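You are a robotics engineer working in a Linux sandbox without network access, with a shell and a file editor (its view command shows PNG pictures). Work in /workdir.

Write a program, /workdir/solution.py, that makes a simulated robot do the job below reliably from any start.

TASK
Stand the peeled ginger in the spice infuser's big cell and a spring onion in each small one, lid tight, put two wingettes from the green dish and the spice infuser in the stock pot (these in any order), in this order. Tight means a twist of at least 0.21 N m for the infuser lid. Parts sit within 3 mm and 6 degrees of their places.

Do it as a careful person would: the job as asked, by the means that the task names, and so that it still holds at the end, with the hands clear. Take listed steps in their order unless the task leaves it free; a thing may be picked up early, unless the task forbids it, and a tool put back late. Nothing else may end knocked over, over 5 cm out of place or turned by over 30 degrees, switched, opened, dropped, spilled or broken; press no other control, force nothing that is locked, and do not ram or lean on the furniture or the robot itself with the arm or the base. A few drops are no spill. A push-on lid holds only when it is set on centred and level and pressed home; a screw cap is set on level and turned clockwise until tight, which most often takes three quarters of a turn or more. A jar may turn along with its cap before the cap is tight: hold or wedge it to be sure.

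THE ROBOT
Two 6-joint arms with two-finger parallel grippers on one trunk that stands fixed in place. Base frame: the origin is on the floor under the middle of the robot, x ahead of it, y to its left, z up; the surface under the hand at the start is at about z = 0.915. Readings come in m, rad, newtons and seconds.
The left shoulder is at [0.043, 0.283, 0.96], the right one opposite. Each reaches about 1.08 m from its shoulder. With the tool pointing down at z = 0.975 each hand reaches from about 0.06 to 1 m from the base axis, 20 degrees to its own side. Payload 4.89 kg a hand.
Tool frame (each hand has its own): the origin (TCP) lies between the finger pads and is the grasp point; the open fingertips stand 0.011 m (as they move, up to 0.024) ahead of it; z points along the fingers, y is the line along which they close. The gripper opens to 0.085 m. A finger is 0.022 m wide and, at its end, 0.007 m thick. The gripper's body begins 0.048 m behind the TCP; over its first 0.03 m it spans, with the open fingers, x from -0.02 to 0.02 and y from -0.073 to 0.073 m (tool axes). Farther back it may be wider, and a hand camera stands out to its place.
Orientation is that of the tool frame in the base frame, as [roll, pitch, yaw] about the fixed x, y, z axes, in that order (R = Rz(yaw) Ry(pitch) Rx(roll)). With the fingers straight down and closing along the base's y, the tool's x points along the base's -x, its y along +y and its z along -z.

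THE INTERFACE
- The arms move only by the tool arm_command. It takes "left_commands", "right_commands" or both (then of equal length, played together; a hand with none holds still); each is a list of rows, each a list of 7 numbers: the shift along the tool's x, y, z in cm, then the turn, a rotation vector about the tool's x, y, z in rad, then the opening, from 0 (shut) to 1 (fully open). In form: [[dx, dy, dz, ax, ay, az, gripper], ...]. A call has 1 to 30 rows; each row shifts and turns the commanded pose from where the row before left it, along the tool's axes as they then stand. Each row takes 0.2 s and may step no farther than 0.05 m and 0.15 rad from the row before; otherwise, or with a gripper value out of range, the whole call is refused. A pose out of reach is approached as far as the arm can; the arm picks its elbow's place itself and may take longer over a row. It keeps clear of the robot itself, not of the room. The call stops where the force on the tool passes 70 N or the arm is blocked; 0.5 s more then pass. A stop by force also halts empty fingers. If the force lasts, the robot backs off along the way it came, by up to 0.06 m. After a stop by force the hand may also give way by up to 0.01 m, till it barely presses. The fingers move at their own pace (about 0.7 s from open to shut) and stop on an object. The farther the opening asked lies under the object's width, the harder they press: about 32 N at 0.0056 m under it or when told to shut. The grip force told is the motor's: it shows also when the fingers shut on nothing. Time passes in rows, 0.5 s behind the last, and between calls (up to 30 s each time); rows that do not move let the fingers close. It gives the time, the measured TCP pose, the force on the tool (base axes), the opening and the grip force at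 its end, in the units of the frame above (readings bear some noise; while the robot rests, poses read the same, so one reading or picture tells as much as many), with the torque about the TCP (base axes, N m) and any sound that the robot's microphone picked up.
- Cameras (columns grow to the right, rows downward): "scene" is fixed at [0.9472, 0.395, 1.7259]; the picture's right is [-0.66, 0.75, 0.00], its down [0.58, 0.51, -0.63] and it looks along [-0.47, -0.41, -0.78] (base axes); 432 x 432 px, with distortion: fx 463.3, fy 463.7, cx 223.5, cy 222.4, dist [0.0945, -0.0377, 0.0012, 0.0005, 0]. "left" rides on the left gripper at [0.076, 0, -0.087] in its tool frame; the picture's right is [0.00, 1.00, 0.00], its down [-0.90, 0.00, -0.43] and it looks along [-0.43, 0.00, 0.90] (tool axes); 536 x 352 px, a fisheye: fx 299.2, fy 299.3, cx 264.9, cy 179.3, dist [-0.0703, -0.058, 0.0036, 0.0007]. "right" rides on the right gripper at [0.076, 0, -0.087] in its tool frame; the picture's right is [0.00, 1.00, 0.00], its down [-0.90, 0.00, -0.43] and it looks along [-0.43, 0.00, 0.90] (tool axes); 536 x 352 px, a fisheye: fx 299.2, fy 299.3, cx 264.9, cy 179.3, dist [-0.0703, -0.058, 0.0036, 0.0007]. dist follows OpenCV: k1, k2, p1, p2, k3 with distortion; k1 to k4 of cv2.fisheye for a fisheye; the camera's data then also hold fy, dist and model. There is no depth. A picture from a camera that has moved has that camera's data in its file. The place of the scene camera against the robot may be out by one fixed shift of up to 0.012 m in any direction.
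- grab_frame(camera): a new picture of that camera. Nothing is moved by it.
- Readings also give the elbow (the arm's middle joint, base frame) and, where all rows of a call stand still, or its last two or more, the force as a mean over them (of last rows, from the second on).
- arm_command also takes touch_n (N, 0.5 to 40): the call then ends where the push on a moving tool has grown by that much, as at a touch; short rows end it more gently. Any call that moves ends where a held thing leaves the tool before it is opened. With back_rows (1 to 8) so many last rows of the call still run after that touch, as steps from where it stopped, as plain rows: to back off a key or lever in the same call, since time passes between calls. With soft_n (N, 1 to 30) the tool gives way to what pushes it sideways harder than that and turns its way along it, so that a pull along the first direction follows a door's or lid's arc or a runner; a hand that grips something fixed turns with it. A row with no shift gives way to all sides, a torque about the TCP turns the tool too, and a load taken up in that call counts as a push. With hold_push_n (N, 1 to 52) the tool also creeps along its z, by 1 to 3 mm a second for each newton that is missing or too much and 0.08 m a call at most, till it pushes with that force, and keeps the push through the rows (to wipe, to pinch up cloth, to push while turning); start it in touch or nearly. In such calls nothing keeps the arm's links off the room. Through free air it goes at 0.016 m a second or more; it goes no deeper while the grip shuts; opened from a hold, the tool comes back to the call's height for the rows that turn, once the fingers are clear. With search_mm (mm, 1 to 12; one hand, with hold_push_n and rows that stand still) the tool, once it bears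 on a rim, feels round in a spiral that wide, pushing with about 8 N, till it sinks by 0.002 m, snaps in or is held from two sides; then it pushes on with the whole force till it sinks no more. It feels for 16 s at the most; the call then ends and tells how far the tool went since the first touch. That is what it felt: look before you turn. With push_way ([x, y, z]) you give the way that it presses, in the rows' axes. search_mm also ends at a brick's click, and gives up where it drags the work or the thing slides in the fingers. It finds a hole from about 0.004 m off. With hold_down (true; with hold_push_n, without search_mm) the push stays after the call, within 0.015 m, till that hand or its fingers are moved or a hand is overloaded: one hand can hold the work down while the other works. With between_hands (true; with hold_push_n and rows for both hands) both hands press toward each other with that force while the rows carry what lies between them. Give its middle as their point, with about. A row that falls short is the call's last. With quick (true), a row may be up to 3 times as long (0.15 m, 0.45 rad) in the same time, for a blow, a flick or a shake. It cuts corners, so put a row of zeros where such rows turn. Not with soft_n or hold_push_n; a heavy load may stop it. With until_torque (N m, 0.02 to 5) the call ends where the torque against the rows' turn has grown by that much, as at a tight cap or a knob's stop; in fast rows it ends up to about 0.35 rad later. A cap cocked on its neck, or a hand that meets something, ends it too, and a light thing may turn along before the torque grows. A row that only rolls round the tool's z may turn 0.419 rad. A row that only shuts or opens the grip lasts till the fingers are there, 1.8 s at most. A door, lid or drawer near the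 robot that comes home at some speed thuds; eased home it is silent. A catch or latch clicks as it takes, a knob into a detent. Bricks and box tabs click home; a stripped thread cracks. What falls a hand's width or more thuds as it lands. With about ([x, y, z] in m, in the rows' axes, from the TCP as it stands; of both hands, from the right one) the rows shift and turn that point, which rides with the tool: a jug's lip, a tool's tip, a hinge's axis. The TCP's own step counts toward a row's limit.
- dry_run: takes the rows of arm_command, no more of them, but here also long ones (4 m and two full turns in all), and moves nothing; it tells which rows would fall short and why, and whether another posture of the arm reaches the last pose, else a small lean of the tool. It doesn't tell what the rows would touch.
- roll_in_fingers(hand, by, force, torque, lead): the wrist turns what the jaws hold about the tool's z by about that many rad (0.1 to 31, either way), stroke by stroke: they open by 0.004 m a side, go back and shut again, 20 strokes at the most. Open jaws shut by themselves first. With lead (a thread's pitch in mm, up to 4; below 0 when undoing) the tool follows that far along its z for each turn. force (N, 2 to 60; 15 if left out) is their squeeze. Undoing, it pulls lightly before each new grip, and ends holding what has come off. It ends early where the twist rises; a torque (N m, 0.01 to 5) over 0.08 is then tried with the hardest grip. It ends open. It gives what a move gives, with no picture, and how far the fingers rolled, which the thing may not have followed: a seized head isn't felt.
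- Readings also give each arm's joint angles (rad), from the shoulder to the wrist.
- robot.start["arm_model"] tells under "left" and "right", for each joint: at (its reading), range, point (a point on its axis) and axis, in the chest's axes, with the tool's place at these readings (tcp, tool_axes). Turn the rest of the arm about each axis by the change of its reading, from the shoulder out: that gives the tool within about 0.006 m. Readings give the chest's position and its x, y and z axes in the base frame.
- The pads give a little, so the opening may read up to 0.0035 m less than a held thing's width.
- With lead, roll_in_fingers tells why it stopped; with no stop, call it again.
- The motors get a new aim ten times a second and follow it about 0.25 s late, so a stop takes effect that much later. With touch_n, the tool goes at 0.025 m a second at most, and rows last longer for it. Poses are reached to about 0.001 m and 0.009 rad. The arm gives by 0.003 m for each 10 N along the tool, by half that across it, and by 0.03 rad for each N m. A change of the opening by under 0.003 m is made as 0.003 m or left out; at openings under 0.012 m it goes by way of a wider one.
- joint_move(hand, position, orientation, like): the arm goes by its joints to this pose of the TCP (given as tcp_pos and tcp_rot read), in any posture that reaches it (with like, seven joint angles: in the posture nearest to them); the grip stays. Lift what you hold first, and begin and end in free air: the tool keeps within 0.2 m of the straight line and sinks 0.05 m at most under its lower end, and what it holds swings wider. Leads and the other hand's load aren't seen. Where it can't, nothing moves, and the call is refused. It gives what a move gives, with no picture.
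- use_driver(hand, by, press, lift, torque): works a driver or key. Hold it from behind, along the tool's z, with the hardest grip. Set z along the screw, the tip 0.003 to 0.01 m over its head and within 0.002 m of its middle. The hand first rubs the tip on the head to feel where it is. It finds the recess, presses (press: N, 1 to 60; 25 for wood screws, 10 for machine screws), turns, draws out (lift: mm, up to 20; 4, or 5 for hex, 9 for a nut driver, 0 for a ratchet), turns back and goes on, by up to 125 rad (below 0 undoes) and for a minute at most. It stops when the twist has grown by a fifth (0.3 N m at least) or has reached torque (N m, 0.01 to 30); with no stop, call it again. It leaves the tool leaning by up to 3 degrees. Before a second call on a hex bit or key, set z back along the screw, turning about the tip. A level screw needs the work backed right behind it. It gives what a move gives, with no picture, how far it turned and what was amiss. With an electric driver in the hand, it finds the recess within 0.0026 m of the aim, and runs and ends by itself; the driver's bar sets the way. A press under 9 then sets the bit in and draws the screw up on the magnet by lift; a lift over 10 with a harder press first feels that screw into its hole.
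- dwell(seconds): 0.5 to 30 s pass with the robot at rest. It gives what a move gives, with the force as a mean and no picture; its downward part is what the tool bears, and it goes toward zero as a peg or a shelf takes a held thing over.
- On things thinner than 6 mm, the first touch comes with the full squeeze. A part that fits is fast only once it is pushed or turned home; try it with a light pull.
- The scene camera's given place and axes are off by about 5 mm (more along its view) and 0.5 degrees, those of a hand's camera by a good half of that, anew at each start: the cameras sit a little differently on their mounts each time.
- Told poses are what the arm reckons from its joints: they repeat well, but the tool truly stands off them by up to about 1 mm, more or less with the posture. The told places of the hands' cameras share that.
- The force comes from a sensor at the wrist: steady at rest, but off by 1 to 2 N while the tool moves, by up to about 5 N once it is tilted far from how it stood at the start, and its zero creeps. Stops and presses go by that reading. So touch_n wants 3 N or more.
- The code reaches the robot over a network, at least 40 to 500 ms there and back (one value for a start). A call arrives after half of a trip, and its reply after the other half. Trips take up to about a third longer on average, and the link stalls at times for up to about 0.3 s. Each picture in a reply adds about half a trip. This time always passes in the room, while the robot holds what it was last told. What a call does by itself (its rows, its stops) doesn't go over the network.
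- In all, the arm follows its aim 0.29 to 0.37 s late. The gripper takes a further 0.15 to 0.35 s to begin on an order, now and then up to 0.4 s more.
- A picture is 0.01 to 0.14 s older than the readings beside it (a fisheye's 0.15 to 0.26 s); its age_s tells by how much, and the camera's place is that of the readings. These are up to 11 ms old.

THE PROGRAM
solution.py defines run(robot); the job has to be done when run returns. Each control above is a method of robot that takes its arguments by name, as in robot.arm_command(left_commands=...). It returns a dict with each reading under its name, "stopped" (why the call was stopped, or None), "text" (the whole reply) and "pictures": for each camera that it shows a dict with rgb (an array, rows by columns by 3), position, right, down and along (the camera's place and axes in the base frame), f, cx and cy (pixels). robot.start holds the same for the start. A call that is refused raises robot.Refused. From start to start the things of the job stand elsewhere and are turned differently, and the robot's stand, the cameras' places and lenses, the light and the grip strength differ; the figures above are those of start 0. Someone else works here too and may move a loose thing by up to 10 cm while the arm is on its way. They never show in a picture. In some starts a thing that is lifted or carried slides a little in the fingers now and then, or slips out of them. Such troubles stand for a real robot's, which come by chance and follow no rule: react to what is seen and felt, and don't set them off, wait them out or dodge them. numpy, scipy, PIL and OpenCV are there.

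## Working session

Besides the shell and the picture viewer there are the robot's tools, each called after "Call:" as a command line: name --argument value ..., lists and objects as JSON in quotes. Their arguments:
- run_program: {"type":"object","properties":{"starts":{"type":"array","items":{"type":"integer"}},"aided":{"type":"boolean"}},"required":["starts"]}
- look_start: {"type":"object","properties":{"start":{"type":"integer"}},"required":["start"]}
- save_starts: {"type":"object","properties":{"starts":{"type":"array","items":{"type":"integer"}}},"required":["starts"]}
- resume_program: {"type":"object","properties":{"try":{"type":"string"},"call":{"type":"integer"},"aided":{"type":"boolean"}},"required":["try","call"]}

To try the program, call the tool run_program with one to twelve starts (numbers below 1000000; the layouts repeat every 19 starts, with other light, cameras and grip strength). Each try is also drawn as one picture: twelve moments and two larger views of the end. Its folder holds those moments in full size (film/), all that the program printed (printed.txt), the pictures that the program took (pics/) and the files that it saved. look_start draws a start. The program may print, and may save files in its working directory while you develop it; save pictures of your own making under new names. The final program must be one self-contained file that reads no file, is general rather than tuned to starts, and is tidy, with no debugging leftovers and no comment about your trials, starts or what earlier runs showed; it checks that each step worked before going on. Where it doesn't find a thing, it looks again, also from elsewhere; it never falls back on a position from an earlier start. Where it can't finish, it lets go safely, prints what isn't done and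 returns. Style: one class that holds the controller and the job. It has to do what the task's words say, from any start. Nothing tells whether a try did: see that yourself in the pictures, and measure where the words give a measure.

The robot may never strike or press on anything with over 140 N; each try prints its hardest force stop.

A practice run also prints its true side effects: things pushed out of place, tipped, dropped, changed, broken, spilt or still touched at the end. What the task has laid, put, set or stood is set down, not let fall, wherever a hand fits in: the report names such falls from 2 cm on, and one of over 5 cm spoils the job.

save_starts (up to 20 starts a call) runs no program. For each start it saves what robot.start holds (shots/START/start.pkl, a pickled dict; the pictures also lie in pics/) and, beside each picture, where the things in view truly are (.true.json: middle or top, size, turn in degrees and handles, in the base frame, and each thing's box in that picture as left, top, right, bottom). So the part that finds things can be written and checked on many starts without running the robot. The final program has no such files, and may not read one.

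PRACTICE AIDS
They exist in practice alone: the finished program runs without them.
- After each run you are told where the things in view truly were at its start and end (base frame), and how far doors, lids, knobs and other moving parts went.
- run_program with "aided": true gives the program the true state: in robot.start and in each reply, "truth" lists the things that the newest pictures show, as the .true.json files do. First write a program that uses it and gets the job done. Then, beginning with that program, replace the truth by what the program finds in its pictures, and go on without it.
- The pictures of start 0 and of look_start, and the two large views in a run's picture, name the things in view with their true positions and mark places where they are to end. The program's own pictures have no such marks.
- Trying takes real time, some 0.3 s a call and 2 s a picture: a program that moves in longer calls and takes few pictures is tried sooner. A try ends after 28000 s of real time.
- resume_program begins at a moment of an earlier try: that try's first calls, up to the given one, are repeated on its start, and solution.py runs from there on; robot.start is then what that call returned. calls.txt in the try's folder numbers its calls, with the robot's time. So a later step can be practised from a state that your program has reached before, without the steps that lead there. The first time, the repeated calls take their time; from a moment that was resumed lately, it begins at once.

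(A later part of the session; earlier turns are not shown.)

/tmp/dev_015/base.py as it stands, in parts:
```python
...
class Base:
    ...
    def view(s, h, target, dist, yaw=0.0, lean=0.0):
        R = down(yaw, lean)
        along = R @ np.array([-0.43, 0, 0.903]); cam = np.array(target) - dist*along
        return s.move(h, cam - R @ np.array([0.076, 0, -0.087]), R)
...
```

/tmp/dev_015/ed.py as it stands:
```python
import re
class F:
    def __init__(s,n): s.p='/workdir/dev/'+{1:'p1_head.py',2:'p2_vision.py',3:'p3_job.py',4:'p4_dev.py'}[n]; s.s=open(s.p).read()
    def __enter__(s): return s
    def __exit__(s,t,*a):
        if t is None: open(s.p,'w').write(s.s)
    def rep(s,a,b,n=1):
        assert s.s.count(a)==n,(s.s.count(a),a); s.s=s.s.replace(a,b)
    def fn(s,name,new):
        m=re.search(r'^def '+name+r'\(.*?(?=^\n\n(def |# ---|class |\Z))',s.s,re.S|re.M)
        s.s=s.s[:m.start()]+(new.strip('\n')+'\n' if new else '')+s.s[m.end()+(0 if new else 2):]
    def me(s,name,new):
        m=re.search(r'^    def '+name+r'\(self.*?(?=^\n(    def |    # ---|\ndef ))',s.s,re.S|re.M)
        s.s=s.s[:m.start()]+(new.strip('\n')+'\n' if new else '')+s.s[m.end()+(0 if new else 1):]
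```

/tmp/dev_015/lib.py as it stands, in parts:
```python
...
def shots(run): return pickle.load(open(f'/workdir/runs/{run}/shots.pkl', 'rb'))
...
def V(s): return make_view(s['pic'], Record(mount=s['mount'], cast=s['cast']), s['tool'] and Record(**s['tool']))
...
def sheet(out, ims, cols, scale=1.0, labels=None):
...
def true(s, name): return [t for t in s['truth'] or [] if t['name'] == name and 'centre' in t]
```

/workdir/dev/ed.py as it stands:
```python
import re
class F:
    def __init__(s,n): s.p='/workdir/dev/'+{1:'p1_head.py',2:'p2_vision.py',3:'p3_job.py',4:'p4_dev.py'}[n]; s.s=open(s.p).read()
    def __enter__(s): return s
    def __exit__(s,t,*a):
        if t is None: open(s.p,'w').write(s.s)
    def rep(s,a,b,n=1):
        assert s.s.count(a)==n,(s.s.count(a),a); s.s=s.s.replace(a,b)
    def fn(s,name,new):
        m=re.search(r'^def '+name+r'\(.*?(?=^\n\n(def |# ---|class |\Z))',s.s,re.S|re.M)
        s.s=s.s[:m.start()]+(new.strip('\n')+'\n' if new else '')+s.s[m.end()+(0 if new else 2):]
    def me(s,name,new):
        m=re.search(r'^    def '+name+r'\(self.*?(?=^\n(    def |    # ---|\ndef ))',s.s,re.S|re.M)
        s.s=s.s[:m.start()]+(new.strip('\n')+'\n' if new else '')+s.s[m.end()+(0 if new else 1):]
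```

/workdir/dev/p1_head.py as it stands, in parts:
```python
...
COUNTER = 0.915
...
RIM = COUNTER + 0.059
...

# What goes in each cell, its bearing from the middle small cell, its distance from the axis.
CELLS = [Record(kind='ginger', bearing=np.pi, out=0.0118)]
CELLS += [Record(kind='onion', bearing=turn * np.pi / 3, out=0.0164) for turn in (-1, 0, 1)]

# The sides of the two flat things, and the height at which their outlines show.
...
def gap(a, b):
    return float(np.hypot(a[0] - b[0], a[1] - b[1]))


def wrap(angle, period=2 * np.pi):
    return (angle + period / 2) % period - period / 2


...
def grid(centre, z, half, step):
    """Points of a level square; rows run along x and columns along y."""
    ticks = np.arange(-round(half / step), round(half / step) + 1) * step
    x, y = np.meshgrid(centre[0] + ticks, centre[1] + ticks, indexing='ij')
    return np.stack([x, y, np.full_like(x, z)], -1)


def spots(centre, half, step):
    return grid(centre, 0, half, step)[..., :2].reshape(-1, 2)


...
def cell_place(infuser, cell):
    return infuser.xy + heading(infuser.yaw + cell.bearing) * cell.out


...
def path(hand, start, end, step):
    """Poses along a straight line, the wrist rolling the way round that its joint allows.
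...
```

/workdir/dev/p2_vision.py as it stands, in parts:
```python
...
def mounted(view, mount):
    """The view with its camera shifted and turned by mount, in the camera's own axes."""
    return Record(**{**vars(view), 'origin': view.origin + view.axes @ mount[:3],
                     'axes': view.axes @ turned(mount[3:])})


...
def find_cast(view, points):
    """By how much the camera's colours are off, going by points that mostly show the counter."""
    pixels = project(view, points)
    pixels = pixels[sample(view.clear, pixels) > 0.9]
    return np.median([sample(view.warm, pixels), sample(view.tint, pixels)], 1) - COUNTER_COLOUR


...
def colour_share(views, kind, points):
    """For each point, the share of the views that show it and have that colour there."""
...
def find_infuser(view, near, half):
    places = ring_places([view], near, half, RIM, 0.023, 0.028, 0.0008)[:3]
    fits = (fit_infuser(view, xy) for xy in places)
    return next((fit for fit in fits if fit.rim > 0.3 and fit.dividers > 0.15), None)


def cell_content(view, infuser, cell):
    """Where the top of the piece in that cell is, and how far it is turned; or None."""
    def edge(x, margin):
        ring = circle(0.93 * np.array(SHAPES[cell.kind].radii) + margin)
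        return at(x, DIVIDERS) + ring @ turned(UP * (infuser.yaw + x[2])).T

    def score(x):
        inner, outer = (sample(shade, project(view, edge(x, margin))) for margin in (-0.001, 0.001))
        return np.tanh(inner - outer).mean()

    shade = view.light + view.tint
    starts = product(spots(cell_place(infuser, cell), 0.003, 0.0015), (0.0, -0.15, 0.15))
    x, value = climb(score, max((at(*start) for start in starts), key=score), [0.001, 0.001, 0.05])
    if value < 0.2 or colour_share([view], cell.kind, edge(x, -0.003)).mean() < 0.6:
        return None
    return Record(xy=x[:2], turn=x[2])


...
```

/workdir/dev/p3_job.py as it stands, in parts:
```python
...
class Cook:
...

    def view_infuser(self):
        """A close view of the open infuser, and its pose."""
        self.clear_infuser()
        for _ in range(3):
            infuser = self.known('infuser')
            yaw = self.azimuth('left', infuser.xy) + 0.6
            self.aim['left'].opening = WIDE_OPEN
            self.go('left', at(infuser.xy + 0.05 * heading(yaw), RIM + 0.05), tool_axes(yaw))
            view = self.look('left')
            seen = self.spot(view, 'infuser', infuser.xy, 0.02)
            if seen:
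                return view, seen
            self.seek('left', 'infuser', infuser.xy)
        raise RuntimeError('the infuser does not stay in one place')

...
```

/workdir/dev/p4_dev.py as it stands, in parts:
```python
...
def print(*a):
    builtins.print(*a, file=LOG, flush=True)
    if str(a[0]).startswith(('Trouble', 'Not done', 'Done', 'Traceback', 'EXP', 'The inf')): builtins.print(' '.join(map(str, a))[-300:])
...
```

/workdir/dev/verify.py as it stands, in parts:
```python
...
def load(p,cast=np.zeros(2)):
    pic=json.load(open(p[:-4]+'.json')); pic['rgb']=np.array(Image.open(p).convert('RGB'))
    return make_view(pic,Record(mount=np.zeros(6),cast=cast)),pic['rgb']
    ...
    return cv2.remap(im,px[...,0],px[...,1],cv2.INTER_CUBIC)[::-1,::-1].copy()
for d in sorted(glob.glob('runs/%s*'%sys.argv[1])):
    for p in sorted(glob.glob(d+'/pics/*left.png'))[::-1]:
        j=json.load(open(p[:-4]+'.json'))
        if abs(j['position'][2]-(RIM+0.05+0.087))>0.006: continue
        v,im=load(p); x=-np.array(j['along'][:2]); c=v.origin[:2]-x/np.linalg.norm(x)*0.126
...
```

Call:
run_program --starts '[212,213,214,215,216,217,218,4021,58317,130456,702119,911343]'

```text
start 212: the program ran to its end; ended at 596 s after 256 calls; force stops 0; side effects: none; picture: runs/039_start212/film.png
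truly, at the start (base frame, m): spice infuser middle [0.683, 0.103, 0.945], turned 92.0 degrees; peeled ginger piece middle [0.571, 0.193, 0.947], turned -4.0 degrees; spring onion piece middle [0.494, 0.2, 0.947], turned -94.0 degrees; spring onion piece middle [0.49, 0.15, 0.947], turned -94.0 degrees; spring onion piece middle [0.554, 0.142, 0.947], turned -94.0 degrees; infuser lid middle [0.536, 0.268, 0.937], turned -94.0 degrees; wingette middle [0.665, 0.262, 0.931], turned -95.0 degrees; wingette middle [0.729, 0.261, 0.931], turned -87.0 degrees; stock pot middle [0.68, -0.167, 1.003], turned -90.0 degrees; chicken wing middle [0.633, -0.204, 0.94]; small white board middle [0.533, 0.216, 0.919], turned -94.0 degrees; trivet middle [0.62, 0.44, 0.924], turned -90.0 degrees; chicken wing middle [0.739, -0.161, 0.936]; green dish middle [0.697, 0.261, 0.921], turned -91.0 degrees; chicken wing middle [0.636, -0.428, 0.938]; salt canister lid middle [0.789, 0.127, 1.06], turned -28.0 degrees
truly, at the end (base frame, m): wingette middle [0.702, -0.165, 0.953], turned -138.0 degrees; chicken wing middle [0.578, -0.532, 0.937]; small white board middle [0.533, 0.216, 0.919], turned -94.0 degrees; trivet middle [0.62, 0.44, 0.924], turned -90.0 degrees; chicken wing middle [0.636, -0.428, 0.938]; foam meat tray middle [0.623, -0.481, 0.938], turned -97.0 degrees; soaked meat pad middle [0.622, -0.483, 0.922], its own corners [[0.566, -0.341, 0.921], [0.529, -0.597, 0.921], [0.669, -0.62, 0.928], [0.708, -0.368, 0.925]], 100% lying open; top pantry drawers pan drawer middle [0.447, -0.38, 0.782], slid to 0.0 (shut 0.0, open 0.475); chicken wing middle [0.655, -0.537, 0.938]; chicken wing middle [0.692, -0.444, 0.943]; chicken wing middle [0.635, -0.208, 0.94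]; stock pot middle [0.68, -0.167, 1.003], turned -90.0 degrees; green dish middle [0.698, 0.261, 0.921], turned -91.0 degrees; pot holder middle [0.623, 0.668, 0.918], its own corners [[0.534, 0.761, 0.919], [0.529, 0.584, 0.918], [0.706, 0.577, 0.919], [0.712, 0.754, 0.918]], 100% lying open
truly, parts that move: left rear knob turns from 180 (shut) to 0 (open) degrees: 180 at the start, 180 to 180 on the way, 180 at the end; left front knob turns from 180 (shut) to 0 (open) degrees: 180 at the start, 180 to 180 on the way, 180 at the end; top pantry drawers pan drawer slides from 0 (shut) to 475 (open) mm: 0 at the start, 0 to 0 on the way, 0 at the end
Trouble: stopped in row 16 (left hand): the held thing left the tool; the commanded pose is now the measured one.
The lid bears a twist of 0.36 N m.
Done.

start 213: the program ran to its end; ended at 548 s after 230 calls; force stops 0; side effects: none; picture: runs/039_start213/film.png
truly, at the start (base frame, m): spice infuser middle [0.454, -0.002, 0.945], turned -179.0 degrees; peeled ginger piece middle [0.6, 0.105, 0.947], turned 0.0 degrees; spring onion piece middle [0.522, 0.107, 0.947], turned -90.0 degrees; spring onion piece middle [0.522, 0.057, 0.947], turned -90.0 degrees; spring onion piece middle [0.586, 0.053, 0.947], turned -90.0 degrees; infuser lid middle [0.56, 0.178, 0.937], turned -90.0 degrees; wingette middle [0.742, 0.168, 0.931], turned -86.0 degrees; stock pot top [0.68, -0.267, 0.92], turned -90.0 degrees; wingette middle [0.678, 0.168, 0.931], turned -94.0 degrees; stock pot middle [0.68, -0.267, 1.003], turned -90.0 degrees; chicken wing middle [0.633, -0.304, 0.94]; chicken wing middle [0.739, -0.261, 0.936]; salt canister lid middle [0.789, 0.027, 1.06], turned -28.0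 degrees; chicken wing middle [0.636, -0.528, 0.938]; small white board middle [0.56, 0.125, 0.919], turned -90.0 degrees; red salt canister middle [0.789, 0.027, 0.989], turned -28.0 degrees
truly, at the end (base frame, m): infuser lid middle [0.608, -0.251, 0.985], turned 142.0 degrees; wingette middle [0.699, -0.25, 0.946], turned 157.0 degrees; trivet middle [0.62, 0.34, 0.924], turned -90.0 degrees; chicken wing middle [0.634, -0.308, 0.94]; chicken wing middle [0.636, -0.528, 0.938]; chicken wing middle [0.578, -0.632, 0.937]; stock pot middle [0.68, -0.267, 1.003], turned -90.0 degrees; foam meat tray middle [0.623, -0.581, 0.938], turned -97.0 degrees; top left drawers drawer middle [0.448, 0.465, 0.784], slid to 0.0 (shut 0.0, open 0.475); pot holder middle [0.623, 0.568, 0.918], its own corners [[0.534, 0.661, 0.919], [0.529, 0.484, 0.918], [0.706, 0.477, 0.919], [0.712, 0.654, 0.918]], 100% lying open; top pantry drawers pan drawer middle [0.447, -0.48, 0.782], slid to 0.0 (shut 0.0, open 0.475); soaked meat pad middle [0.622, -0.583, 0.922], its own corners [[0.566, -0.441, 0.921], [0.529, -0.697, 0.921], [0.669, -0.72, 0.928], [0.708, -0.468, 0.925]], 100% lying open; small white board middle [0.56, 0.125, 0.919], turned -90.0 degrees; chicken wing middle [0.692, -0.544, 0.943]; chicken wing middle [0.655, -0.637, 0.938]
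truly, parts that move: left front knob turns from 180 (shut) to 0 (open) degrees: 180 at the start, 180 to 180 on the way, 180 at the end; left rear knob turns from 180 (shut) to 0 (open) degrees: 180 at the start, 180 to 180 on the way, 180 at the end; top pantry drawers pan drawer slides from 0 (shut) to 475 (open) mm: 0 at the start, 0 to 0 on the way, 0 at the end; top left drawers drawer slides from 0 (shut) to 475 (open) mm: 0 at the start, 0 to 0 on the way, 0 at the end
The lid bears a twist of 0.38 N m.
Done.

start 214: the program ran to its end; ended at 531 s after 231 calls; force stops 0; side effects: none; picture: runs/039_start214/film.png
truly, at the start (base frame, m): spice infuser middle [0.567, -0.054, 0.945], turned 107.0 degrees; peeled ginger piece middle [0.65, 0.105, 0.947], turned 0.0 degrees; spring onion piece middle [0.572, 0.107, 0.947], turned -90.0 degrees; spring onion piece middle [0.572, 0.057, 0.947], turned -90.0 degrees; spring onion piece middle [0.636, 0.053, 0.947], turned -90.0 degrees; infuser lid middle [0.61, 0.178, 0.937], turned -90.0 degrees; wingette middle [0.728, 0.168, 0.931], turned -94.0 degrees; stock pot top [0.721, -0.254, 0.92], turned -90.0 degrees; wingette middle [0.792, 0.168, 0.931], turned -86.0 degrees; stock pot middle [0.721, -0.254, 1.003], turned -90.0 degrees; chicken wing middle [0.674, -0.29, 0.94]; trivet middle [0.67, 0.34, 0.924], turned -90.0 degrees; small white board middle [0.61, 0.125, 0.919], turned -90.0 degrees; chicken wing middle [0.781, -0.247, 0.936]; chicken wing middle [0.686, -0.528, 0.938]; green dish middle [0.76, 0.168, 0.921], turned -90.0 degrees
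truly, at the end (base frame, m): infuser lid middle [0.649, -0.238, 0.985], turned 146.0 degrees; wingette middle [0.725, -0.246, 0.95], turned -158.0 degrees; trivet middle [0.67, 0.34, 0.924], turned -90.0 degrees; top left drawers drawer middle [0.498, 0.465, 0.784], slid to 0.0 (shut 0.0, open 0.475); top pantry drawers pan drawer middle [0.497, -0.48, 0.782], slid to 0.0 (shut 0.0, open 0.475); chicken wing middle [0.686, -0.528, 0.938]; chicken wing middle [0.628, -0.632, 0.937]; foam meat tray middle [0.673, -0.581, 0.938], turned -97.0 degrees; pot holder middle [0.673, 0.568, 0.918], its own corners [[0.584, 0.661, 0.919], [0.579, 0.484, 0.918], [0.756, 0.477, 0.919], [0.762, 0.654, 0.918]], 100% lying open; stock pot middle [0.721, -0.254, 1.003], turned -90.0 degrees; soaked meat pad middle [0.672, -0.583, 0.922], its own corners [[0.616, -0.441, 0.921], [0.579, -0.697, 0.921], [0.719, -0.72, 0.928], [0.758, -0.468, 0.925]], 100% lying open; small white board middle [0.61, 0.125, 0.919], turned -90.0 degrees
truly, parts that move: left rear knob turns from 180 (shut) to 0 (open) degrees: 180 at the start, 180 to 180 on the way, 180 at the end; left front knob turns from 180 (shut) to 0 (open) degrees: 180 at the start, 180 to 180 on the way, 180 at the end; top left drawers drawer slides from 0 (shut) to 475 (open) mm: 0 at the start, 0 to 0 on the way, 0 at the end; top pantry drawers pan drawer slides from 0 (shut) to 475 (open) mm: 0 at the start, 0 to 0 on the way, 0 at the end
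The lid bears a twist of 0.35 N m.
Done.

start 215: the program ran to its end; ended at 622 s after 246 calls; force stops 0; side effects: none; picture: runs/039_start215/film.png
truly, at the start (base frame, m): spice infuser middle [0.68, 0.006, 0.945], turned 79.0 degrees; peeled ginger piece middle [0.75, 0.155, 0.947], turned 0.0 degrees; spring onion piece middle [0.672, 0.157, 0.947], turned -90.0 degrees; spring onion piece middle [0.672, 0.107, 0.947], turned -90.0 degrees; spring onion piece middle [0.736, 0.103, 0.947], turned -90.0 degrees; infuser lid middle [0.736, 0.241, 0.937], turned 138.0 degrees; wingette middle [0.903, 0.219, 0.931], turned -82.0 degrees; stock pot top [0.83, -0.217, 0.92], turned -90.0 degrees; wingette middle [0.839, 0.214, 0.931], turned -90.0 degrees; chicken wing middle [0.783, -0.254, 0.94]; stock pot middle [0.83, -0.217, 1.003], turned -90.0 degrees
truly, at the end (base frame, m): infuser lid middle [0.887, -0.162, 0.985], turned 36.0 degrees; stock pot top [0.83, -0.217, 0.92], turned -90.0 degrees; wingette middle [0.801, -0.211, 0.944], turned 19.0 degrees; top pantry drawers pan drawer middle [0.597, -0.43, 0.782], slid to 0.0 (shut 0.0, open 0.475)
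truly, parts that move: top pantry drawers pan drawer slides from 0 (shut) to 475 (open) mm: 0 at the start, 0 to 0 on the way, 0 at the end; left rear knob turns from 180 (shut) to 0 (open) degrees: 180 at the start, 180 to 180 on the way, 180 at the end; left front knob turns from 180 (shut) to 0 (open) degrees: 180 at the start, 180 to 180 on the way, 180 at the end
The lid bears a twist of 0.37 N m.
Done.

start 216: the program ran to its end; ended at 576 s after 247 calls; force stops 0; side effects: none; picture: runs/039_start216/film.png
truly, at the start (base frame, m): spice infuser middle [0.523, 0.104, 0.945], turned 140.0 degrees; peeled ginger piece middle [0.7, 0.205, 0.947], turned 0.0 degrees; spring onion piece middle [0.622, 0.207, 0.947], turned -90.0 degrees; spring onion piece middle [0.622, 0.157, 0.947], turned -90.0 degrees; spring onion piece middle [0.686, 0.153, 0.947], turned -90.0 degrees; infuser lid middle [0.608, 0.3, 0.935], turned 161.0 degrees; wingette middle [0.851, 0.265, 0.931], turned -87.0 degrees; stock pot top [0.78, -0.167, 0.92], turned -90.0 degrees; wingette middle [0.787, 0.267, 0.931], turned -95.0 degrees; small white board middle [0.66, 0.225, 0.919], turned -90.0 degrees; trivet middle [0.72, 0.44, 0.924], turned -90.0 degrees
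truly, at the end (base frame, m): infuser lid middle [0.837, -0.112, 0.985], turned 56.0 degrees; wingette middle [0.772, -0.186, 0.944], turned 73.0 degrees; chicken wing middle [0.678, -0.532, 0.937]; top pantry drawers pan drawer middle [0.547, -0.38, 0.782], slid to 0.0 (shut 0.0, open 0.475); small white board middle [0.66, 0.225, 0.919], turned -90.0 degrees; trivet middle [0.72, 0.44, 0.924], turned -90.0 degrees; foam meat tray middle [0.723, -0.481, 0.938], turned -97.0 degrees; chicken wing middle [0.736, -0.428, 0.938]; soaked meat pad middle [0.722, -0.483, 0.922], its own corners [[0.666, -0.341, 0.921], [0.629, -0.597, 0.921], [0.769, -0.62, 0.928], [0.808, -0.368, 0.925]], 100% lying open
truly, parts that move: top pantry drawers pan drawer slides from 0 (shut) to 475 (open) mm: 0 at the start, 0 to 0 on the way, 0 at the end; left rear knob turns from 180 (shut) to 0 (open) degrees: 180 at the start, 180 to 180 on the way, 180 at the end; left front knob turns from 180 (shut) to 0 (open) degrees: 180 at the start, 180 to 180 on the way, 180 at the end
The lid bears a twist of 0.35 N m.
Done.

start 217: the program ran to its end; ended at 598 s after 261 calls; force stops 0; side effects: none; picture: runs/039_start217/film.png
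truly, at the start (base frame, m): spice infuser middle [0.493, 0.06, 0.945], turned 152.0 degrees; peeled ginger piece middle [0.7, 0.105, 0.947], turned 0.0 degrees; spring onion piece middle [0.622, 0.107, 0.947], turned -90.0 degrees; spring onion piece middle [0.622, 0.057, 0.947], turned -90.0 degrees; spring onion piece middle [0.686, 0.053, 0.947], turned -90.0 degrees; infuser lid middle [0.682, 0.169, 0.937], turned 10.0 degrees; wingette middle [0.857, 0.162, 0.931], turned -87.0 degrees; stock pot top [0.78, -0.267, 0.92], turned -90.0 degrees; wingette middle [0.792, 0.164, 0.931], turned -95.0 degrees; stock pot middle [0.78, -0.267, 1.003], turned -90.0 degrees; chicken wing middle [0.733, -0.304, 0.94]; small white board middle [0.66, 0.125, 0.919], turned -90.0 degrees
truly, at the end (base frame, m): infuser lid middle [0.707, -0.249, 0.985], turned -17.0 degrees; wingette middle [0.796, -0.254, 0.946], turned 173.0 degrees; top left drawers drawer middle [0.548, 0.465, 0.784], slid to 0.0 (shut 0.0, open 0.475); top pantry drawers pan drawer middle [0.547, -0.48, 0.782], slid to 0.0 (shut 0.0, open 0.475); trivet middle [0.72, 0.34, 0.924], turned -90.0 degrees; chicken wing middle [0.733, -0.306, 0.94]
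truly, parts that move: top pantry drawers pan drawer slides from 0 (shut) to 475 (open) mm: 0 at the start, 0 to 0 on the way, 0 at the end; top left drawers drawer slides from 0 (shut) to 475 (open) mm: 0 at the start, 0 to 0 on the way, 0 at the end; left rear knob turns from 180 (shut) to 0 (open) degrees: 180 at the start, 180 to 180 on the way, 180 at the end; left front knob turns from 180 (shut) to 0 (open) degrees: 180 at the start, 180 to 180 on the way, 180 at the end
Trouble: stopped in row 12 (left hand): the held thing left the tool; the commanded pose is now the measured one.
Trouble: the lid does not sit right in the fingers.
The lid bears a twist of 0.36 N m.
Done.

start 218: the program ran to its end; ended at 594 s after 227 calls; force stops 0; side effects: none; picture: runs/039_start218/film.png
truly, at the start (base frame, m): spice infuser middle [0.621, 0.072, 0.945], turned -108.0 degrees; peeled ginger piece middle [0.8, 0.155, 0.947], turned 0.0 degrees; spring onion piece middle [0.722, 0.157, 0.947], turned -90.0 degrees; spring onion piece middle [0.722, 0.107, 0.947], turned -90.0 degrees; spring onion piece middle [0.786, 0.103, 0.947], turned -90.0 degrees; infuser lid middle [0.714, 0.24, 0.937], turned -155.0 degrees; wingette middle [0.942, 0.218, 0.931], turned -86.0 degrees; stock pot top [0.874, -0.212, 0.92], turned -88.0 degrees; wingette middle [0.878, 0.218, 0.931], turned -94.0 degrees; small white board middle [0.76, 0.175, 0.919], turned -90.0 degrees; trivet middle [0.82, 0.39, 0.924], turned -90.0 degrees; green dish middle [0.91, 0.218, 0.921], turned -90.0 degrees
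truly, at the end (base frame, m): spring onion piece middle [0.72, 0.166, 0.947], turned -90.0 degrees; infuser lid middle [0.929, -0.152, 0.985], turned 87.0 degrees; stock pot top [0.874, -0.211, 0.92], turned -88.0 degrees; wingette middle [0.867, -0.207, 0.951], turned 80.0 degrees
truly, parts that move: left rear knob turns from 180 (shut) to 0 (open) degrees: 180 at the start, 180 to 180 on the way, 180 at the end; left front knob turns from 180 (shut) to 0 (open) degrees: 180 at the start, 180 to 180 on the way, 180 at the end
The lid bears a twist of 0.38 N m.
Done.

start 4021: the program ran to its end; ended at 568 s after 233 calls; force stops 0; side effects: none; picture: runs/039_start4021/film.png
truly, at the start (base frame, m): spice infuser middle [0.63, 0.045, 0.945], turned 166.0 degrees; peeled ginger piece middle [0.8, 0.155, 0.947], turned 0.0 degrees; spring onion piece middle [0.722, 0.157, 0.947], turned -90.0 degrees; spring onion piece middle [0.722, 0.107, 0.947], turned -90.0 degrees; spring onion piece middle [0.786, 0.103, 0.947], turned -90.0 degrees; infuser lid middle [0.76, 0.228, 0.937], turned -90.0 degrees; wingette middle [0.948, 0.213, 0.931], turned -87.0 degrees; stock pot top [0.876, -0.205, 0.92], turned -90.0 degrees; wingette middle [0.884, 0.214, 0.931], turned -95.0 degrees; small white board middle [0.76, 0.175, 0.919], turned -90.0 degrees; trivet middle [0.82, 0.39, 0.924], turned -90.0 degrees; top left drawers drawer middle [0.648, 0.515, 0.784], slid to 0.0 (shut 0.0, open 0.475)
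truly, at the end (base frame, m): infuser lid middle [0.934, -0.148, 0.985], turned 168.0 degrees; wingette middle [0.867, -0.18, 0.943], turned -123.0 degrees
truly, parts that move: top left drawers drawer slides from 0 (shut) to 475 (open) mm: 0 at the start, 0 to 0 on the way, 0 at the end; top pantry drawers pan drawer slides from 0 (shut) to 475 (open) mm: 0 at the start, 0 to 0 on the way, 0 at the end; left rear knob turns from 180 (shut) to 0 (open) degrees: 180 at the start, 180 to 180 on the way, 180 at the end; left front knob turns from 180 (shut) to 0 (open) degrees: 180 at the start, 180 to 180 on the way, 180 at the end
The lid bears a twist of 0.36 N m.
Done.

start 58317: the program ran to its end; ended at 613 s after 263 calls; force stops 0; side effects: none; picture: runs/039_start58317/film.png
truly, at the start (base frame, m): spice infuser middle [0.68, 0.006, 0.945], turned 79.0 degrees; peeled ginger piece middle [0.75, 0.155, 0.947], turned 0.0 degrees; spring onion piece middle [0.672, 0.157, 0.947], turned -90.0 degrees; spring onion piece middle [0.672, 0.107, 0.947], turned -90.0 degrees; spring onion piece middle [0.736, 0.103, 0.947], turned -90.0 degrees; infuser lid middle [0.736, 0.241, 0.937], turned 138.0 degrees; wingette middle [0.903, 0.219, 0.931], turned -82.0 degrees; wingette middle [0.839, 0.214, 0.931], turned -90.0 degrees; small white board middle [0.71, 0.175, 0.919], turned -90.0 degrees; trivet middle [0.77, 0.39, 0.924], turned -90.0 degrees
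truly, at the end (base frame, m): wingette middle [0.83, -0.215, 0.953], turned 18.0 degrees; top pantry drawers pan drawer middle [0.597, -0.43, 0.782], slid to 0.0 (shut 0.0, open 0.475)
truly, parts that move: top pantry drawers pan drawer slides from 0 (shut) to 475 (open) mm: 0 at the start, 0 to 0 on the way, 0 at the end; left front knob turns from 180 (shut) to 0 (open) degrees: 180 at the start, 180 to 180 on the way, 180 at the end; left rear knob turns from 180 (shut) to 0 (open) degrees: 180 at the start, 180 to 180 on the way, 180 at the end
Trouble: the lid does not sit right in the fingers.
The lid bears a twist of 0.38 N m.
Done.

start 130456: the program ran to its end; ended at 629 s after 255 calls; force stops 0; side effects: none; picture: runs/039_start130456/film.png
truly, at the start (base frame, m): spice infuser middle [0.668, 0.026, 0.945], turned 166.0 degrees; peeled ginger piece middle [0.593, 0.089, 0.947], turned -1.0 degrees; spring onion piece middle [0.515, 0.093, 0.947], turned -91.0 degrees; spring onion piece middle [0.514, 0.043, 0.947], turned -91.0 degrees; spring onion piece middle [0.578, 0.038, 0.947], turned -91.0 degrees; infuser lid middle [0.539, 0.146, 0.937], turned 91.0 degrees; wingette middle [0.678, 0.168, 0.931], turned -94.0 degrees; stock pot top [0.68, -0.267, 0.92], turned -90.0 degrees; wingette middle [0.742, 0.168, 0.931], turned -86.0 degrees; trivet middle [0.62, 0.34, 0.924], turned -90.0 degrees; small white board middle [0.553, 0.11, 0.919], turned -91.0 degrees; green dish middle [0.71, 0.168, 0.921], turned -90.0 degrees; salt canister lid middle [0.789, 0.027, 1.06], turned -28.0 degrees; ginger root middle [0.82, 0.32, 0.929], turned -70.0 degrees; red salt canister middle [0.789, 0.027, 0.989],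 turned -28.0 degrees; oyster sauce cap middle [0.94, 0.26, 1.101], turned -90.0 degrees
truly, at the end (base frame, m): infuser lid middle [0.607, -0.25, 0.985], turned -36.0 degrees; stock pot top [0.68, -0.267, 0.92], turned -90.0 degrees; wingette middle [0.688, -0.26, 0.952], turned -157.0 degrees; trivet middle [0.62, 0.34, 0.924], turned -90.0 degrees; chicken wing middle [0.632, -0.308, 0.94]; chicken wing middle [0.636, -0.528, 0.938]; stock pot middle [0.68, -0.267, 1.003], turned -90.0 degrees; chicken wing middle [0.578, -0.632, 0.937]; foam meat tray middle [0.623, -0.581, 0.938], turned -97.0 degrees; pot holder middle [0.623, 0.568, 0.918], its own corners [[0.534, 0.661, 0.919], [0.529, 0.484, 0.918], [0.706, 0.477, 0.919], [0.712, 0.654, 0.918]], 100% lying open; top pantry drawers pan drawer middle [0.447, -0.48, 0.782], slid to 0.0 (shut 0.0, open 0.475); soaked meat pad middle [0.622, -0.583, 0.922], its own corners [[0.566, -0.441, 0.921], [0.529, -0.697, 0.921], [0.669, -0.72, 0.928], [0.708, -0.468, 0.925]], 100% lying open; chicken wing middle [0.692, -0.544, 0.943]; small white board middle [0.553, 0.11, 0.919], turned -91.0 degrees; chicken wing middle [0.655, -0.637, 0.938]
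truly, parts that move: top left drawers drawer slides from 0 (shut) to 475 (open) mm: 0 at the start, 0 to 0 on the way, 0 at the end; left rear knob turns from 180 (shut) to 0 (open) degrees: 180 at the start, 180 to 180 on the way, 180 at the end; left front knob turns from 180 (shut) to 0 (open) degrees: 180 at the start, 180 to 180 on the way, 180 at the end; top pantry drawers pan drawer slides from 0 (shut) to 475 (open) mm: 0 at the start, 0 to 0 on the way, 0 at the end
Trouble: stopped in row 5 (left hand): the held thing left the tool; the commanded pose is now the measured one.
The lid bears a twist of 0.36 N m.
Done.

start 702119: the program ran to its end; ended at 610 s after 261 calls; force stops 0; side effects: none; picture: runs/039_start702119/film.png
truly, at the start (base frame, m): spice infuser middle [0.63, 0.045, 0.945], turned 166.0 degrees; peeled ginger piece middle [0.8, 0.155, 0.947], turned 0.0 degrees; spring onion piece middle [0.722, 0.157, 0.947], turned -90.0 degrees; spring onion piece middle [0.722, 0.107, 0.947], turned -90.0 degrees; spring onion piece middle [0.786, 0.103, 0.947], turned -90.0 degrees; infuser lid middle [0.76, 0.228, 0.937], turned -90.0 degrees; wingette middle [0.948, 0.213, 0.931], turned -87.0 degrees; stock pot top [0.876, -0.205, 0.92], turned -90.0 degrees; wingette middle [0.884, 0.214, 0.931], turned -95.0 degrees; small white board middle [0.76, 0.175, 0.919], turned -90.0 degrees; trivet middle [0.82, 0.39, 0.924], turned -90.0 degrees
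truly, at the end (base frame, m): infuser lid middle [0.934, -0.149, 0.985], turned 168.0 degrees; stock pot top [0.876, -0.205, 0.92], turned -90.0 degrees; wingette middle [0.868, -0.19, 0.946], turned 75.0 degrees
truly, parts that move: left rear knob turns from 180 (shut) to 0 (open) degrees: 180 at the start, 180 to 180 on the way, 180 at the end; left front knob turns from 180 (shut) to 0 (open) degrees: 180 at the start, 180 to 180 on the way, 180 at the end
Trouble: stopped in row 23 (left hand): the held thing left the tool; the commanded pose is now the measured one.
The lid bears a twist of 0.36 N m.
Done.

start 911343: the program ran to its end; ended at 616 s after 266 calls; force stops 0; side effects: none; picture: runs/039_start911343/film.png
truly, at the start (base frame, m): spice infuser middle [0.493, 0.06, 0.945], turned 152.0 degrees; peeled ginger piece middle [0.7, 0.105, 0.947], turned 0.0 degrees; spring onion piece middle [0.622, 0.107, 0.947], turned -90.0 degrees; spring onion piece middle [0.622, 0.057, 0.947], turned -90.0 degrees; spring onion piece middle [0.686, 0.053, 0.947], turned -90.0 degrees; infuser lid middle [0.682, 0.169, 0.937], turned 10.0 degrees; wingette middle [0.857, 0.162, 0.931], turned -87.0 degrees; stock pot top [0.78, -0.267, 0.92], turned -90.0 degrees; wingette middle [0.792, 0.164, 0.931], turned -95.0 degrees; trivet middle [0.72, 0.34, 0.924], turned -90.0 degrees; small white board middle [0.66, 0.125, 0.919], turned -90.0 degrees
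truly, at the end (base frame, m): infuser lid middle [0.708, -0.251, 0.985], turned -110.0 degrees; stock pot top [0.78, -0.267, 0.92], turned -90.0 degrees; wingette middle [0.788, -0.248, 0.947], turned -171.0 degrees; top left drawers drawer middle [0.548, 0.465, 0.784], slid to 0.0 (shut 0.0, open 0.475); top pantry drawers pan drawer middle [0.547, -0.48, 0.782], slid to 0.0 (shut 0.0, open 0.475); trivet middle [0.72, 0.34, 0.924], turned -90.0 degrees; chicken wing middle [0.735, -0.309, 0.94]
truly, parts that move: top pantry drawers pan drawer slides from 0 (shut) to 475 (open) mm: 0 at the start, 0 to 0 on the way, 0 at the end; top left drawers drawer slides from 0 (shut) to 475 (open) mm: 0 at the start, 0 to 0 on the way, 0 at the end; left rear knob turns from 180 (shut) to 0 (open) degrees: 180 at the start, 180 to 180 on the way, 180 at the end; left front knob turns from 180 (shut) to 0 (open) degrees: 180 at the start, 180 to 180 on the way, 180 at the end
Trouble: stopped in row 21 (left hand): the held thing left the tool; the commanded pose is now the measured one.
Trouble: the fingers did not get a hold.
The lid bears a twist of 0.36 N m.
Done.
```

```bash
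cd /workdir && python3 dev/verify.py 039
```

```text
039_start130456 182_left.png [0.3, 1.2, 0.3, 0.9] ginger turn 3
039_start212 183_left.png [0.3, 0.4, 1.3, 0.9] ginger turn 1
039_start213 153_left.png [1.2, 1.2, 0.7, 0.4] ginger turn -3
039_start214 152_left.png [1.4, 0.2, 0.7, 0.5] ginger turn 1
039_start215 168_left.png [1.0, 0.5, 0.6, 0.5] ginger turn 2
039_start216 167_left.png [1.4, 0.2, 0.3, 1.0] ginger turn 1
039_start217 188_left.png [1.2, 0.7, 0.5, 0.5] ginger turn -1
039_start218 147_left.png [1.0, 0.8, 1.1, None] ginger turn 0
039_start4021 152_left.png [1.3, 0.7, 0.8, 0.4] ginger turn 0
039_start58317 185_left.png [1.3, 0.9, 0.9, 0.7] ginger turn 0
039_start702119 183_left.png [0.7, 0.7, 0.8, 0.4] ginger turn -2
039_start911343 191_left.png [0.8, 0.8, 0.3, 0.2] ginger turn -2
```

View /tmp/s.png

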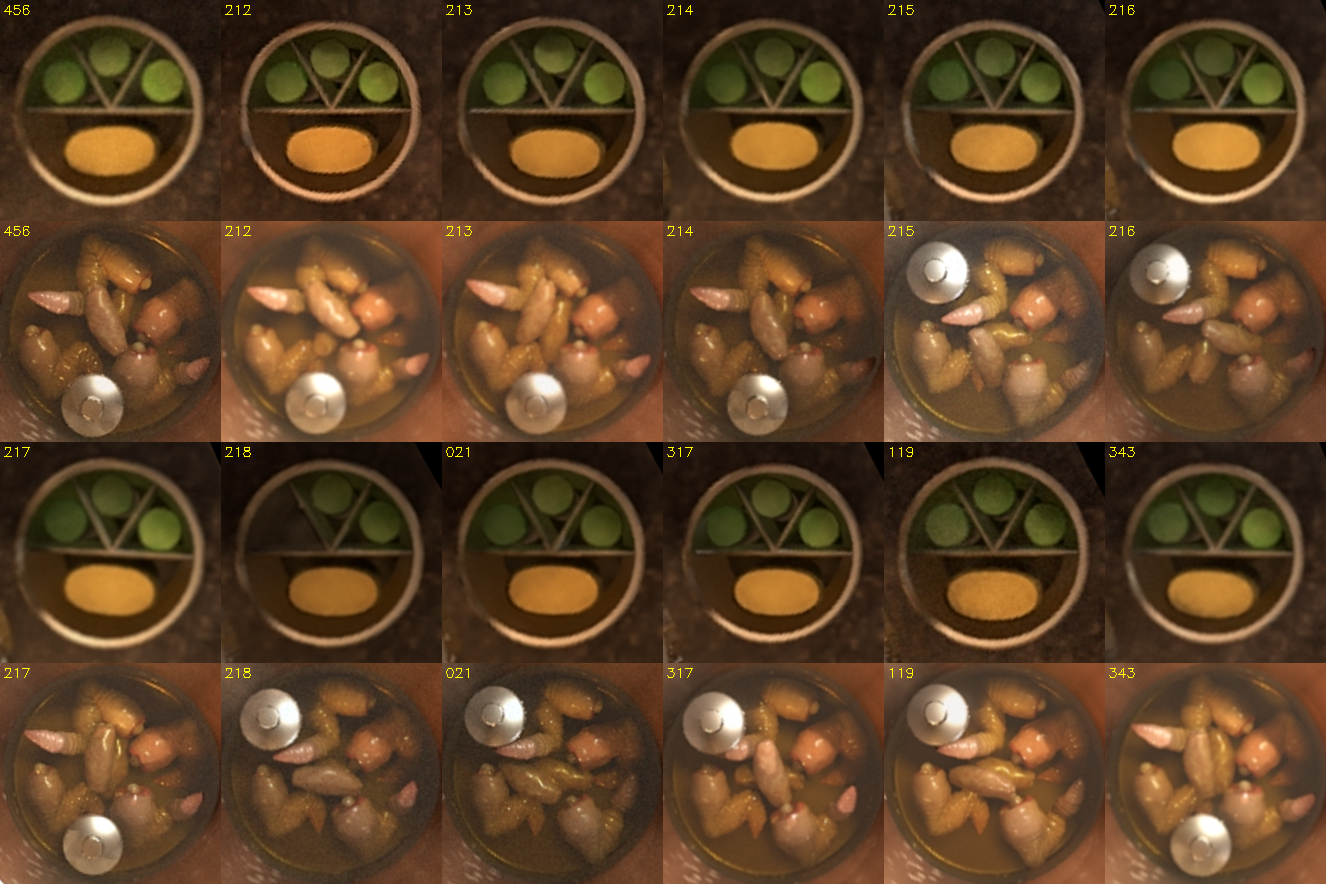

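```bash
cd /workdir && cat > /tmp/t.py <<'E'
src_=open('/workdir/dev/verify.py').read(); exec(src_[:src_.index('for d in sorted')])
rng=np.random.default_rng(0)
for p in sorted(glob.glob('runs/039_start218/pics/*left.png')):
    j=json.load(open(p[:-4]+'.json'))
    if abs(j['position'][2]-(RIM+0.05+0.087))>0.006: continue
    v,im=load(p); x=-np.array(j['along'][:2]); c=v.origin[:2]-x/np.linalg.norm(x)*0.026
    v,im=load(p,find_cast(v,grid(c,COUNTER,0.07,0.003))); out=[]
    for k in range(8):
        w=mounted(v,rng.normal(size=6)*0.002); inf=find_infuser(w,c,0.02)
        if inf: r=cell_content(w,inf,CELLS[3]); out.append(r and round(gap(r.xy,cell_place(inf,CELLS[3]))*1000,1))
    print(os.path.basename(p),out)
E
python3 /tmp/t.py; echo; cat runs/0{21,29,31,32}_*/log.txt | grep "cells \[" | grep -o "([0-9.]*," | tr -d '(,' | sort -n | awk '{a[int($1)]++} END{for(k in a) print k, a[k]}' | sort -n
```

```text
068_left.png [None, None, None, None, None, None, None, None]
088_left.png [None, None, None, None, None, None, None, None]
106_left.png [None, None, None, None, None, None, None, None]
124_left.png [None, None, None, None, None, None, None, 17.6]
127_left.png [None, None, None, None, None, None, None, None]
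147_left.png [None, None, None, None, None, None, None, None]

0 645
1 181
2 9
3 3
17 1
```

```bash
cd /workdir && python3 - <<'E'
exec(open('/workdir/dev/lib.py').read())
P=[p for p in sorted(glob.glob('runs/039_start218/pics/*left.png')) if 106<=int(os.path.basename(p)[:3])<=162]
print([os.path.basename(p)[:3] for p in P])
sheet('/tmp/s.png',[cv2.imread(p)[40:330,120:410,::-1].copy() for p in P],5,0.8,[os.path.basename(p)[:3] for p in P])
E
grep -B3 -A6 "(17\.[0-9], " runs/0{21,29,31,32}_*/log.txt | grep -E "cells|STEP|Trouble" | cut -c1-200
```

```text
['106', '110', '116', '124', '127', '131', '141', '147', '162']
runs/032_start188/log.txt:        cells [(0.7, 1, 0.67), (0.3, 3, 0.52), (0.7, -7, 0.44), (17.2, 22, 0.44)]
```

View /tmp/s.png

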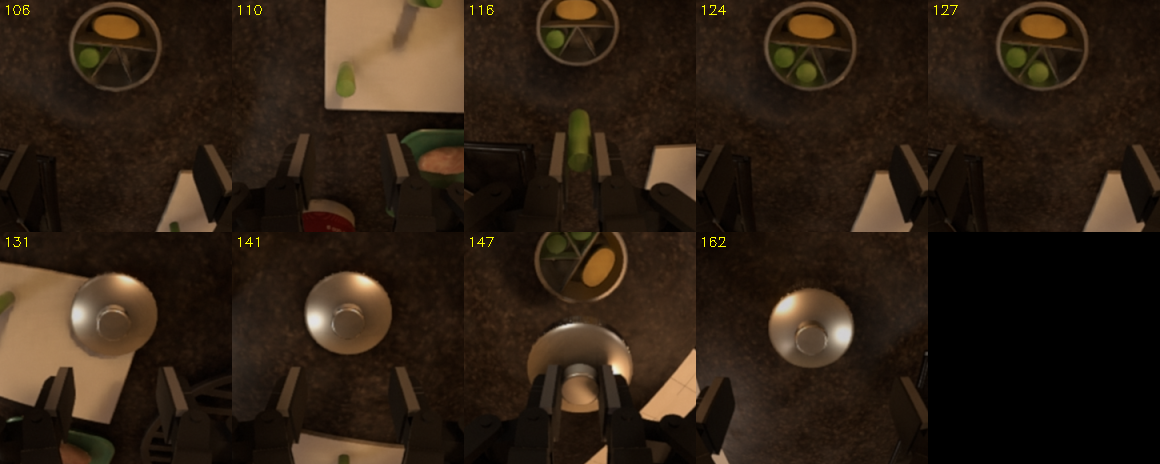

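```bash
cd /workdir && python3 - <<'E'
exec(open('dev/ed.py').read())
with F(2) as f:
    f.rep('''    shade = view.light + view.tint
    starts = product(spots(cell_place(infuser, cell), 0.003, 0.0015), (0.0, -0.15, 0.15))
''','''    shade, place = view.light + view.tint, cell_place(infuser, cell)
    starts = product(spots(place, 0.003, 0.0015), (0.0, -0.15, 0.15))
''')
    f.rep('''        return np.tanh(inner - outer).mean()
''','''        return np.tanh(inner - outer).mean() if gap(x, place) < cell.play else -1.0
''')
with F(1) as f:
    f.rep('''# What goes in each cell, its bearing from the middle small cell, its distance from the axis.
CELLS = [Record(kind='ginger', bearing=np.pi, out=0.0118)]
CELLS += [Record(kind='onion', bearing=turn * np.pi / 3, out=0.0164) for turn in (-1, 0, 1)]
''','''# What goes in each cell, its bearing from the middle small cell, its distance from the axis,
# and how far from that place the piece can show while it is in the cell.
CELLS = [Record(kind='ginger', bearing=np.pi, out=0.0118, play=0.008)]
CELLS += [Record(kind='onion', bearing=k * np.pi / 3, out=0.0164, play=0.0035) for k in (-1, 0, 1)]
''')
E
cat > dev/audit.py <<'E'
exec(open('/workdir/dev/lib.py').read())
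for d in sorted(sum([glob.glob('runs/%s*'%a) for a in sys.argv[1:]],[])):
    if 'Done.' not in open(d+'/log.txt').read(): print(d[5:],'NOT DONE'); continue
    s=[s for s in shots(os.path.basename(d)) if s['tag'].startswith('view_pot')][-1]
    I=true(s,'spice infuser')[0]; P=true(s,'stock pot')[0]; inf=Record(xy=np.array(I['centre'][:2]),yaw=np.radians(I['yaw'])); out=[]
    for c in CELLS:
        t=min(true(s,{'ginger':'peeled ginger piece','onion':'spring onion piece'}[c.kind]),key=lambda t:gap(t['centre'],cell_place(inf,c)))
        out.append((round(gap(t['centre'],cell_place(inf,c))*1000,1),t['tilt']))
    G=true(s,'peeled ginger piece')[0]; L=true(s,'infuser lid')[0]; W=[w for w in true(s,'wingette') if gap(w['centre'],P['centre'])<0.085]
    yaw=wrap(G['yaw']-I['yaw'],180); lid=round((L['centre'][2]-I['centre'][2])*1000)
    bad=max(o[0] for o in out)>2.8 or max(o[1] for o in out)>5 or abs(yaw)>5 or lid!=35 or I['tilt']>3 or (len(W)<2 and d[5:8]>'031')
    print(*((d[5:],'CHECK',out,'yaw',yaw,'lid',lid,'tilt',I['tilt'],'W',len(W),'\n') if bad else ('ok',max(o[0] for o in out))),end='; ')
E
python3 dev/audit.py 029 031 032 | cut -c1-400
```

```text
ok 1.7; ok 1.9; Traceback (most recent call last):
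  File "/workdir/dev/audit.py", line 5, in <module>
    I=true(s,'spice infuser')[0]; P=true(s,'stock pot')[0]; inf=Record(xy=np.array(I['centre'][:2]),yaw=np.radians(I['yaw'])); out=[]
      ~~~~~~~~~~~~~~~~~~~~~~~^^^
IndexError: list index out of range
```

```bash
cd /workdir && cat > dev/t_cells2.py <<'E'
exec(open('/workdir/dev/lib.py').read())
import inspect,re
code=re.search(r'def cell_content.*?\n\n\n',src,re.S)[0]
exec(code[:code.index('    if value <')].replace('cell_content','raw')+"    return value, colour_share([view], cell.kind, edge(x, -0.003)).mean()\n")
R={}
for d in sorted(sum([glob.glob('runs/%s*'%a) for a in sys.argv[1:]],[])):
    for s in shots(os.path.basename(d)):
        if not s['tag'].startswith('view_infuser') or not true(s,'spice infuser'): continue
        I=true(s,'spice infuser')[0]; v=V(s); inf=find_infuser(v,np.array(I['centre'][:2]),0.02)
        if not inf: print('no infuser',d,s['n']); continue
        if abs(wrap(inf.yaw-np.radians(I['yaw'])))>0.1: print('YAW',d,s['n']); continue
        for c in CELLS:
            full=any(gap(t['centre'],cell_place(inf,c))<0.006 and t['centre'][2]<0.95 for t in true(s,{'ginger':'peeled ginger piece','onion':'spring onion piece'}[c.kind]))
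            R.setdefault((c.kind,full),[]).append(raw(v,inf,c))
for k,v in R.items(): print(k,len(v),'edge',np.percentile(np.array(v)[:,0],[0,1,50,99,100]).round(2),'colour',np.percentile(np.array(v)[:,1],[0,1,50,99,100]).round(2))
E
(python3 dev/t_cells2.py 021 029 > /tmp/a & python3 dev/t_cells2.py 031 032 > /tmp/b; wait; tail -8 /tmp/a; tail -8 /tmp/b)
```

```text
no infuser runs/021_start114 416
no infuser runs/021_start114 470
no infuser runs/021_start114 518
no infuser runs/021_start114 566
('ginger', False) 24 edge [0.07 0.07 0.1  0.13 0.13] colour [0. 0. 0. 0. 0.]
('onion', False) 244 edge [-0.07 -0.06  0.04  0.13  0.15] colour [0.   0.   0.   0.   0.01]
('ginger', True) 140 edge [0.67 0.67 0.79 0.86 0.87] colour [1. 1. 1. 1. 1.]
('onion', True) 248 edge [0.44 0.44 0.53 0.64 0.66] colour [1. 1. 1. 1. 1.]
('ginger', False) 35 edge [0.06 0.06 0.1  0.15 0.15] colour [0. 0. 0. 0. 0.]
('onion', False) 283 edge [-0.07 -0.04  0.05  0.14  0.16] colour [0.   0.   0.   0.04 0.08]
('ginger', True) 153 edge [0.69 0.69 0.79 0.84 0.84] colour [1. 1. 1. 1. 1.]
('onion', True) 281 edge [0.43 0.44 0.52 0.61 0.62] colour [1. 1. 1. 1. 1.]
```

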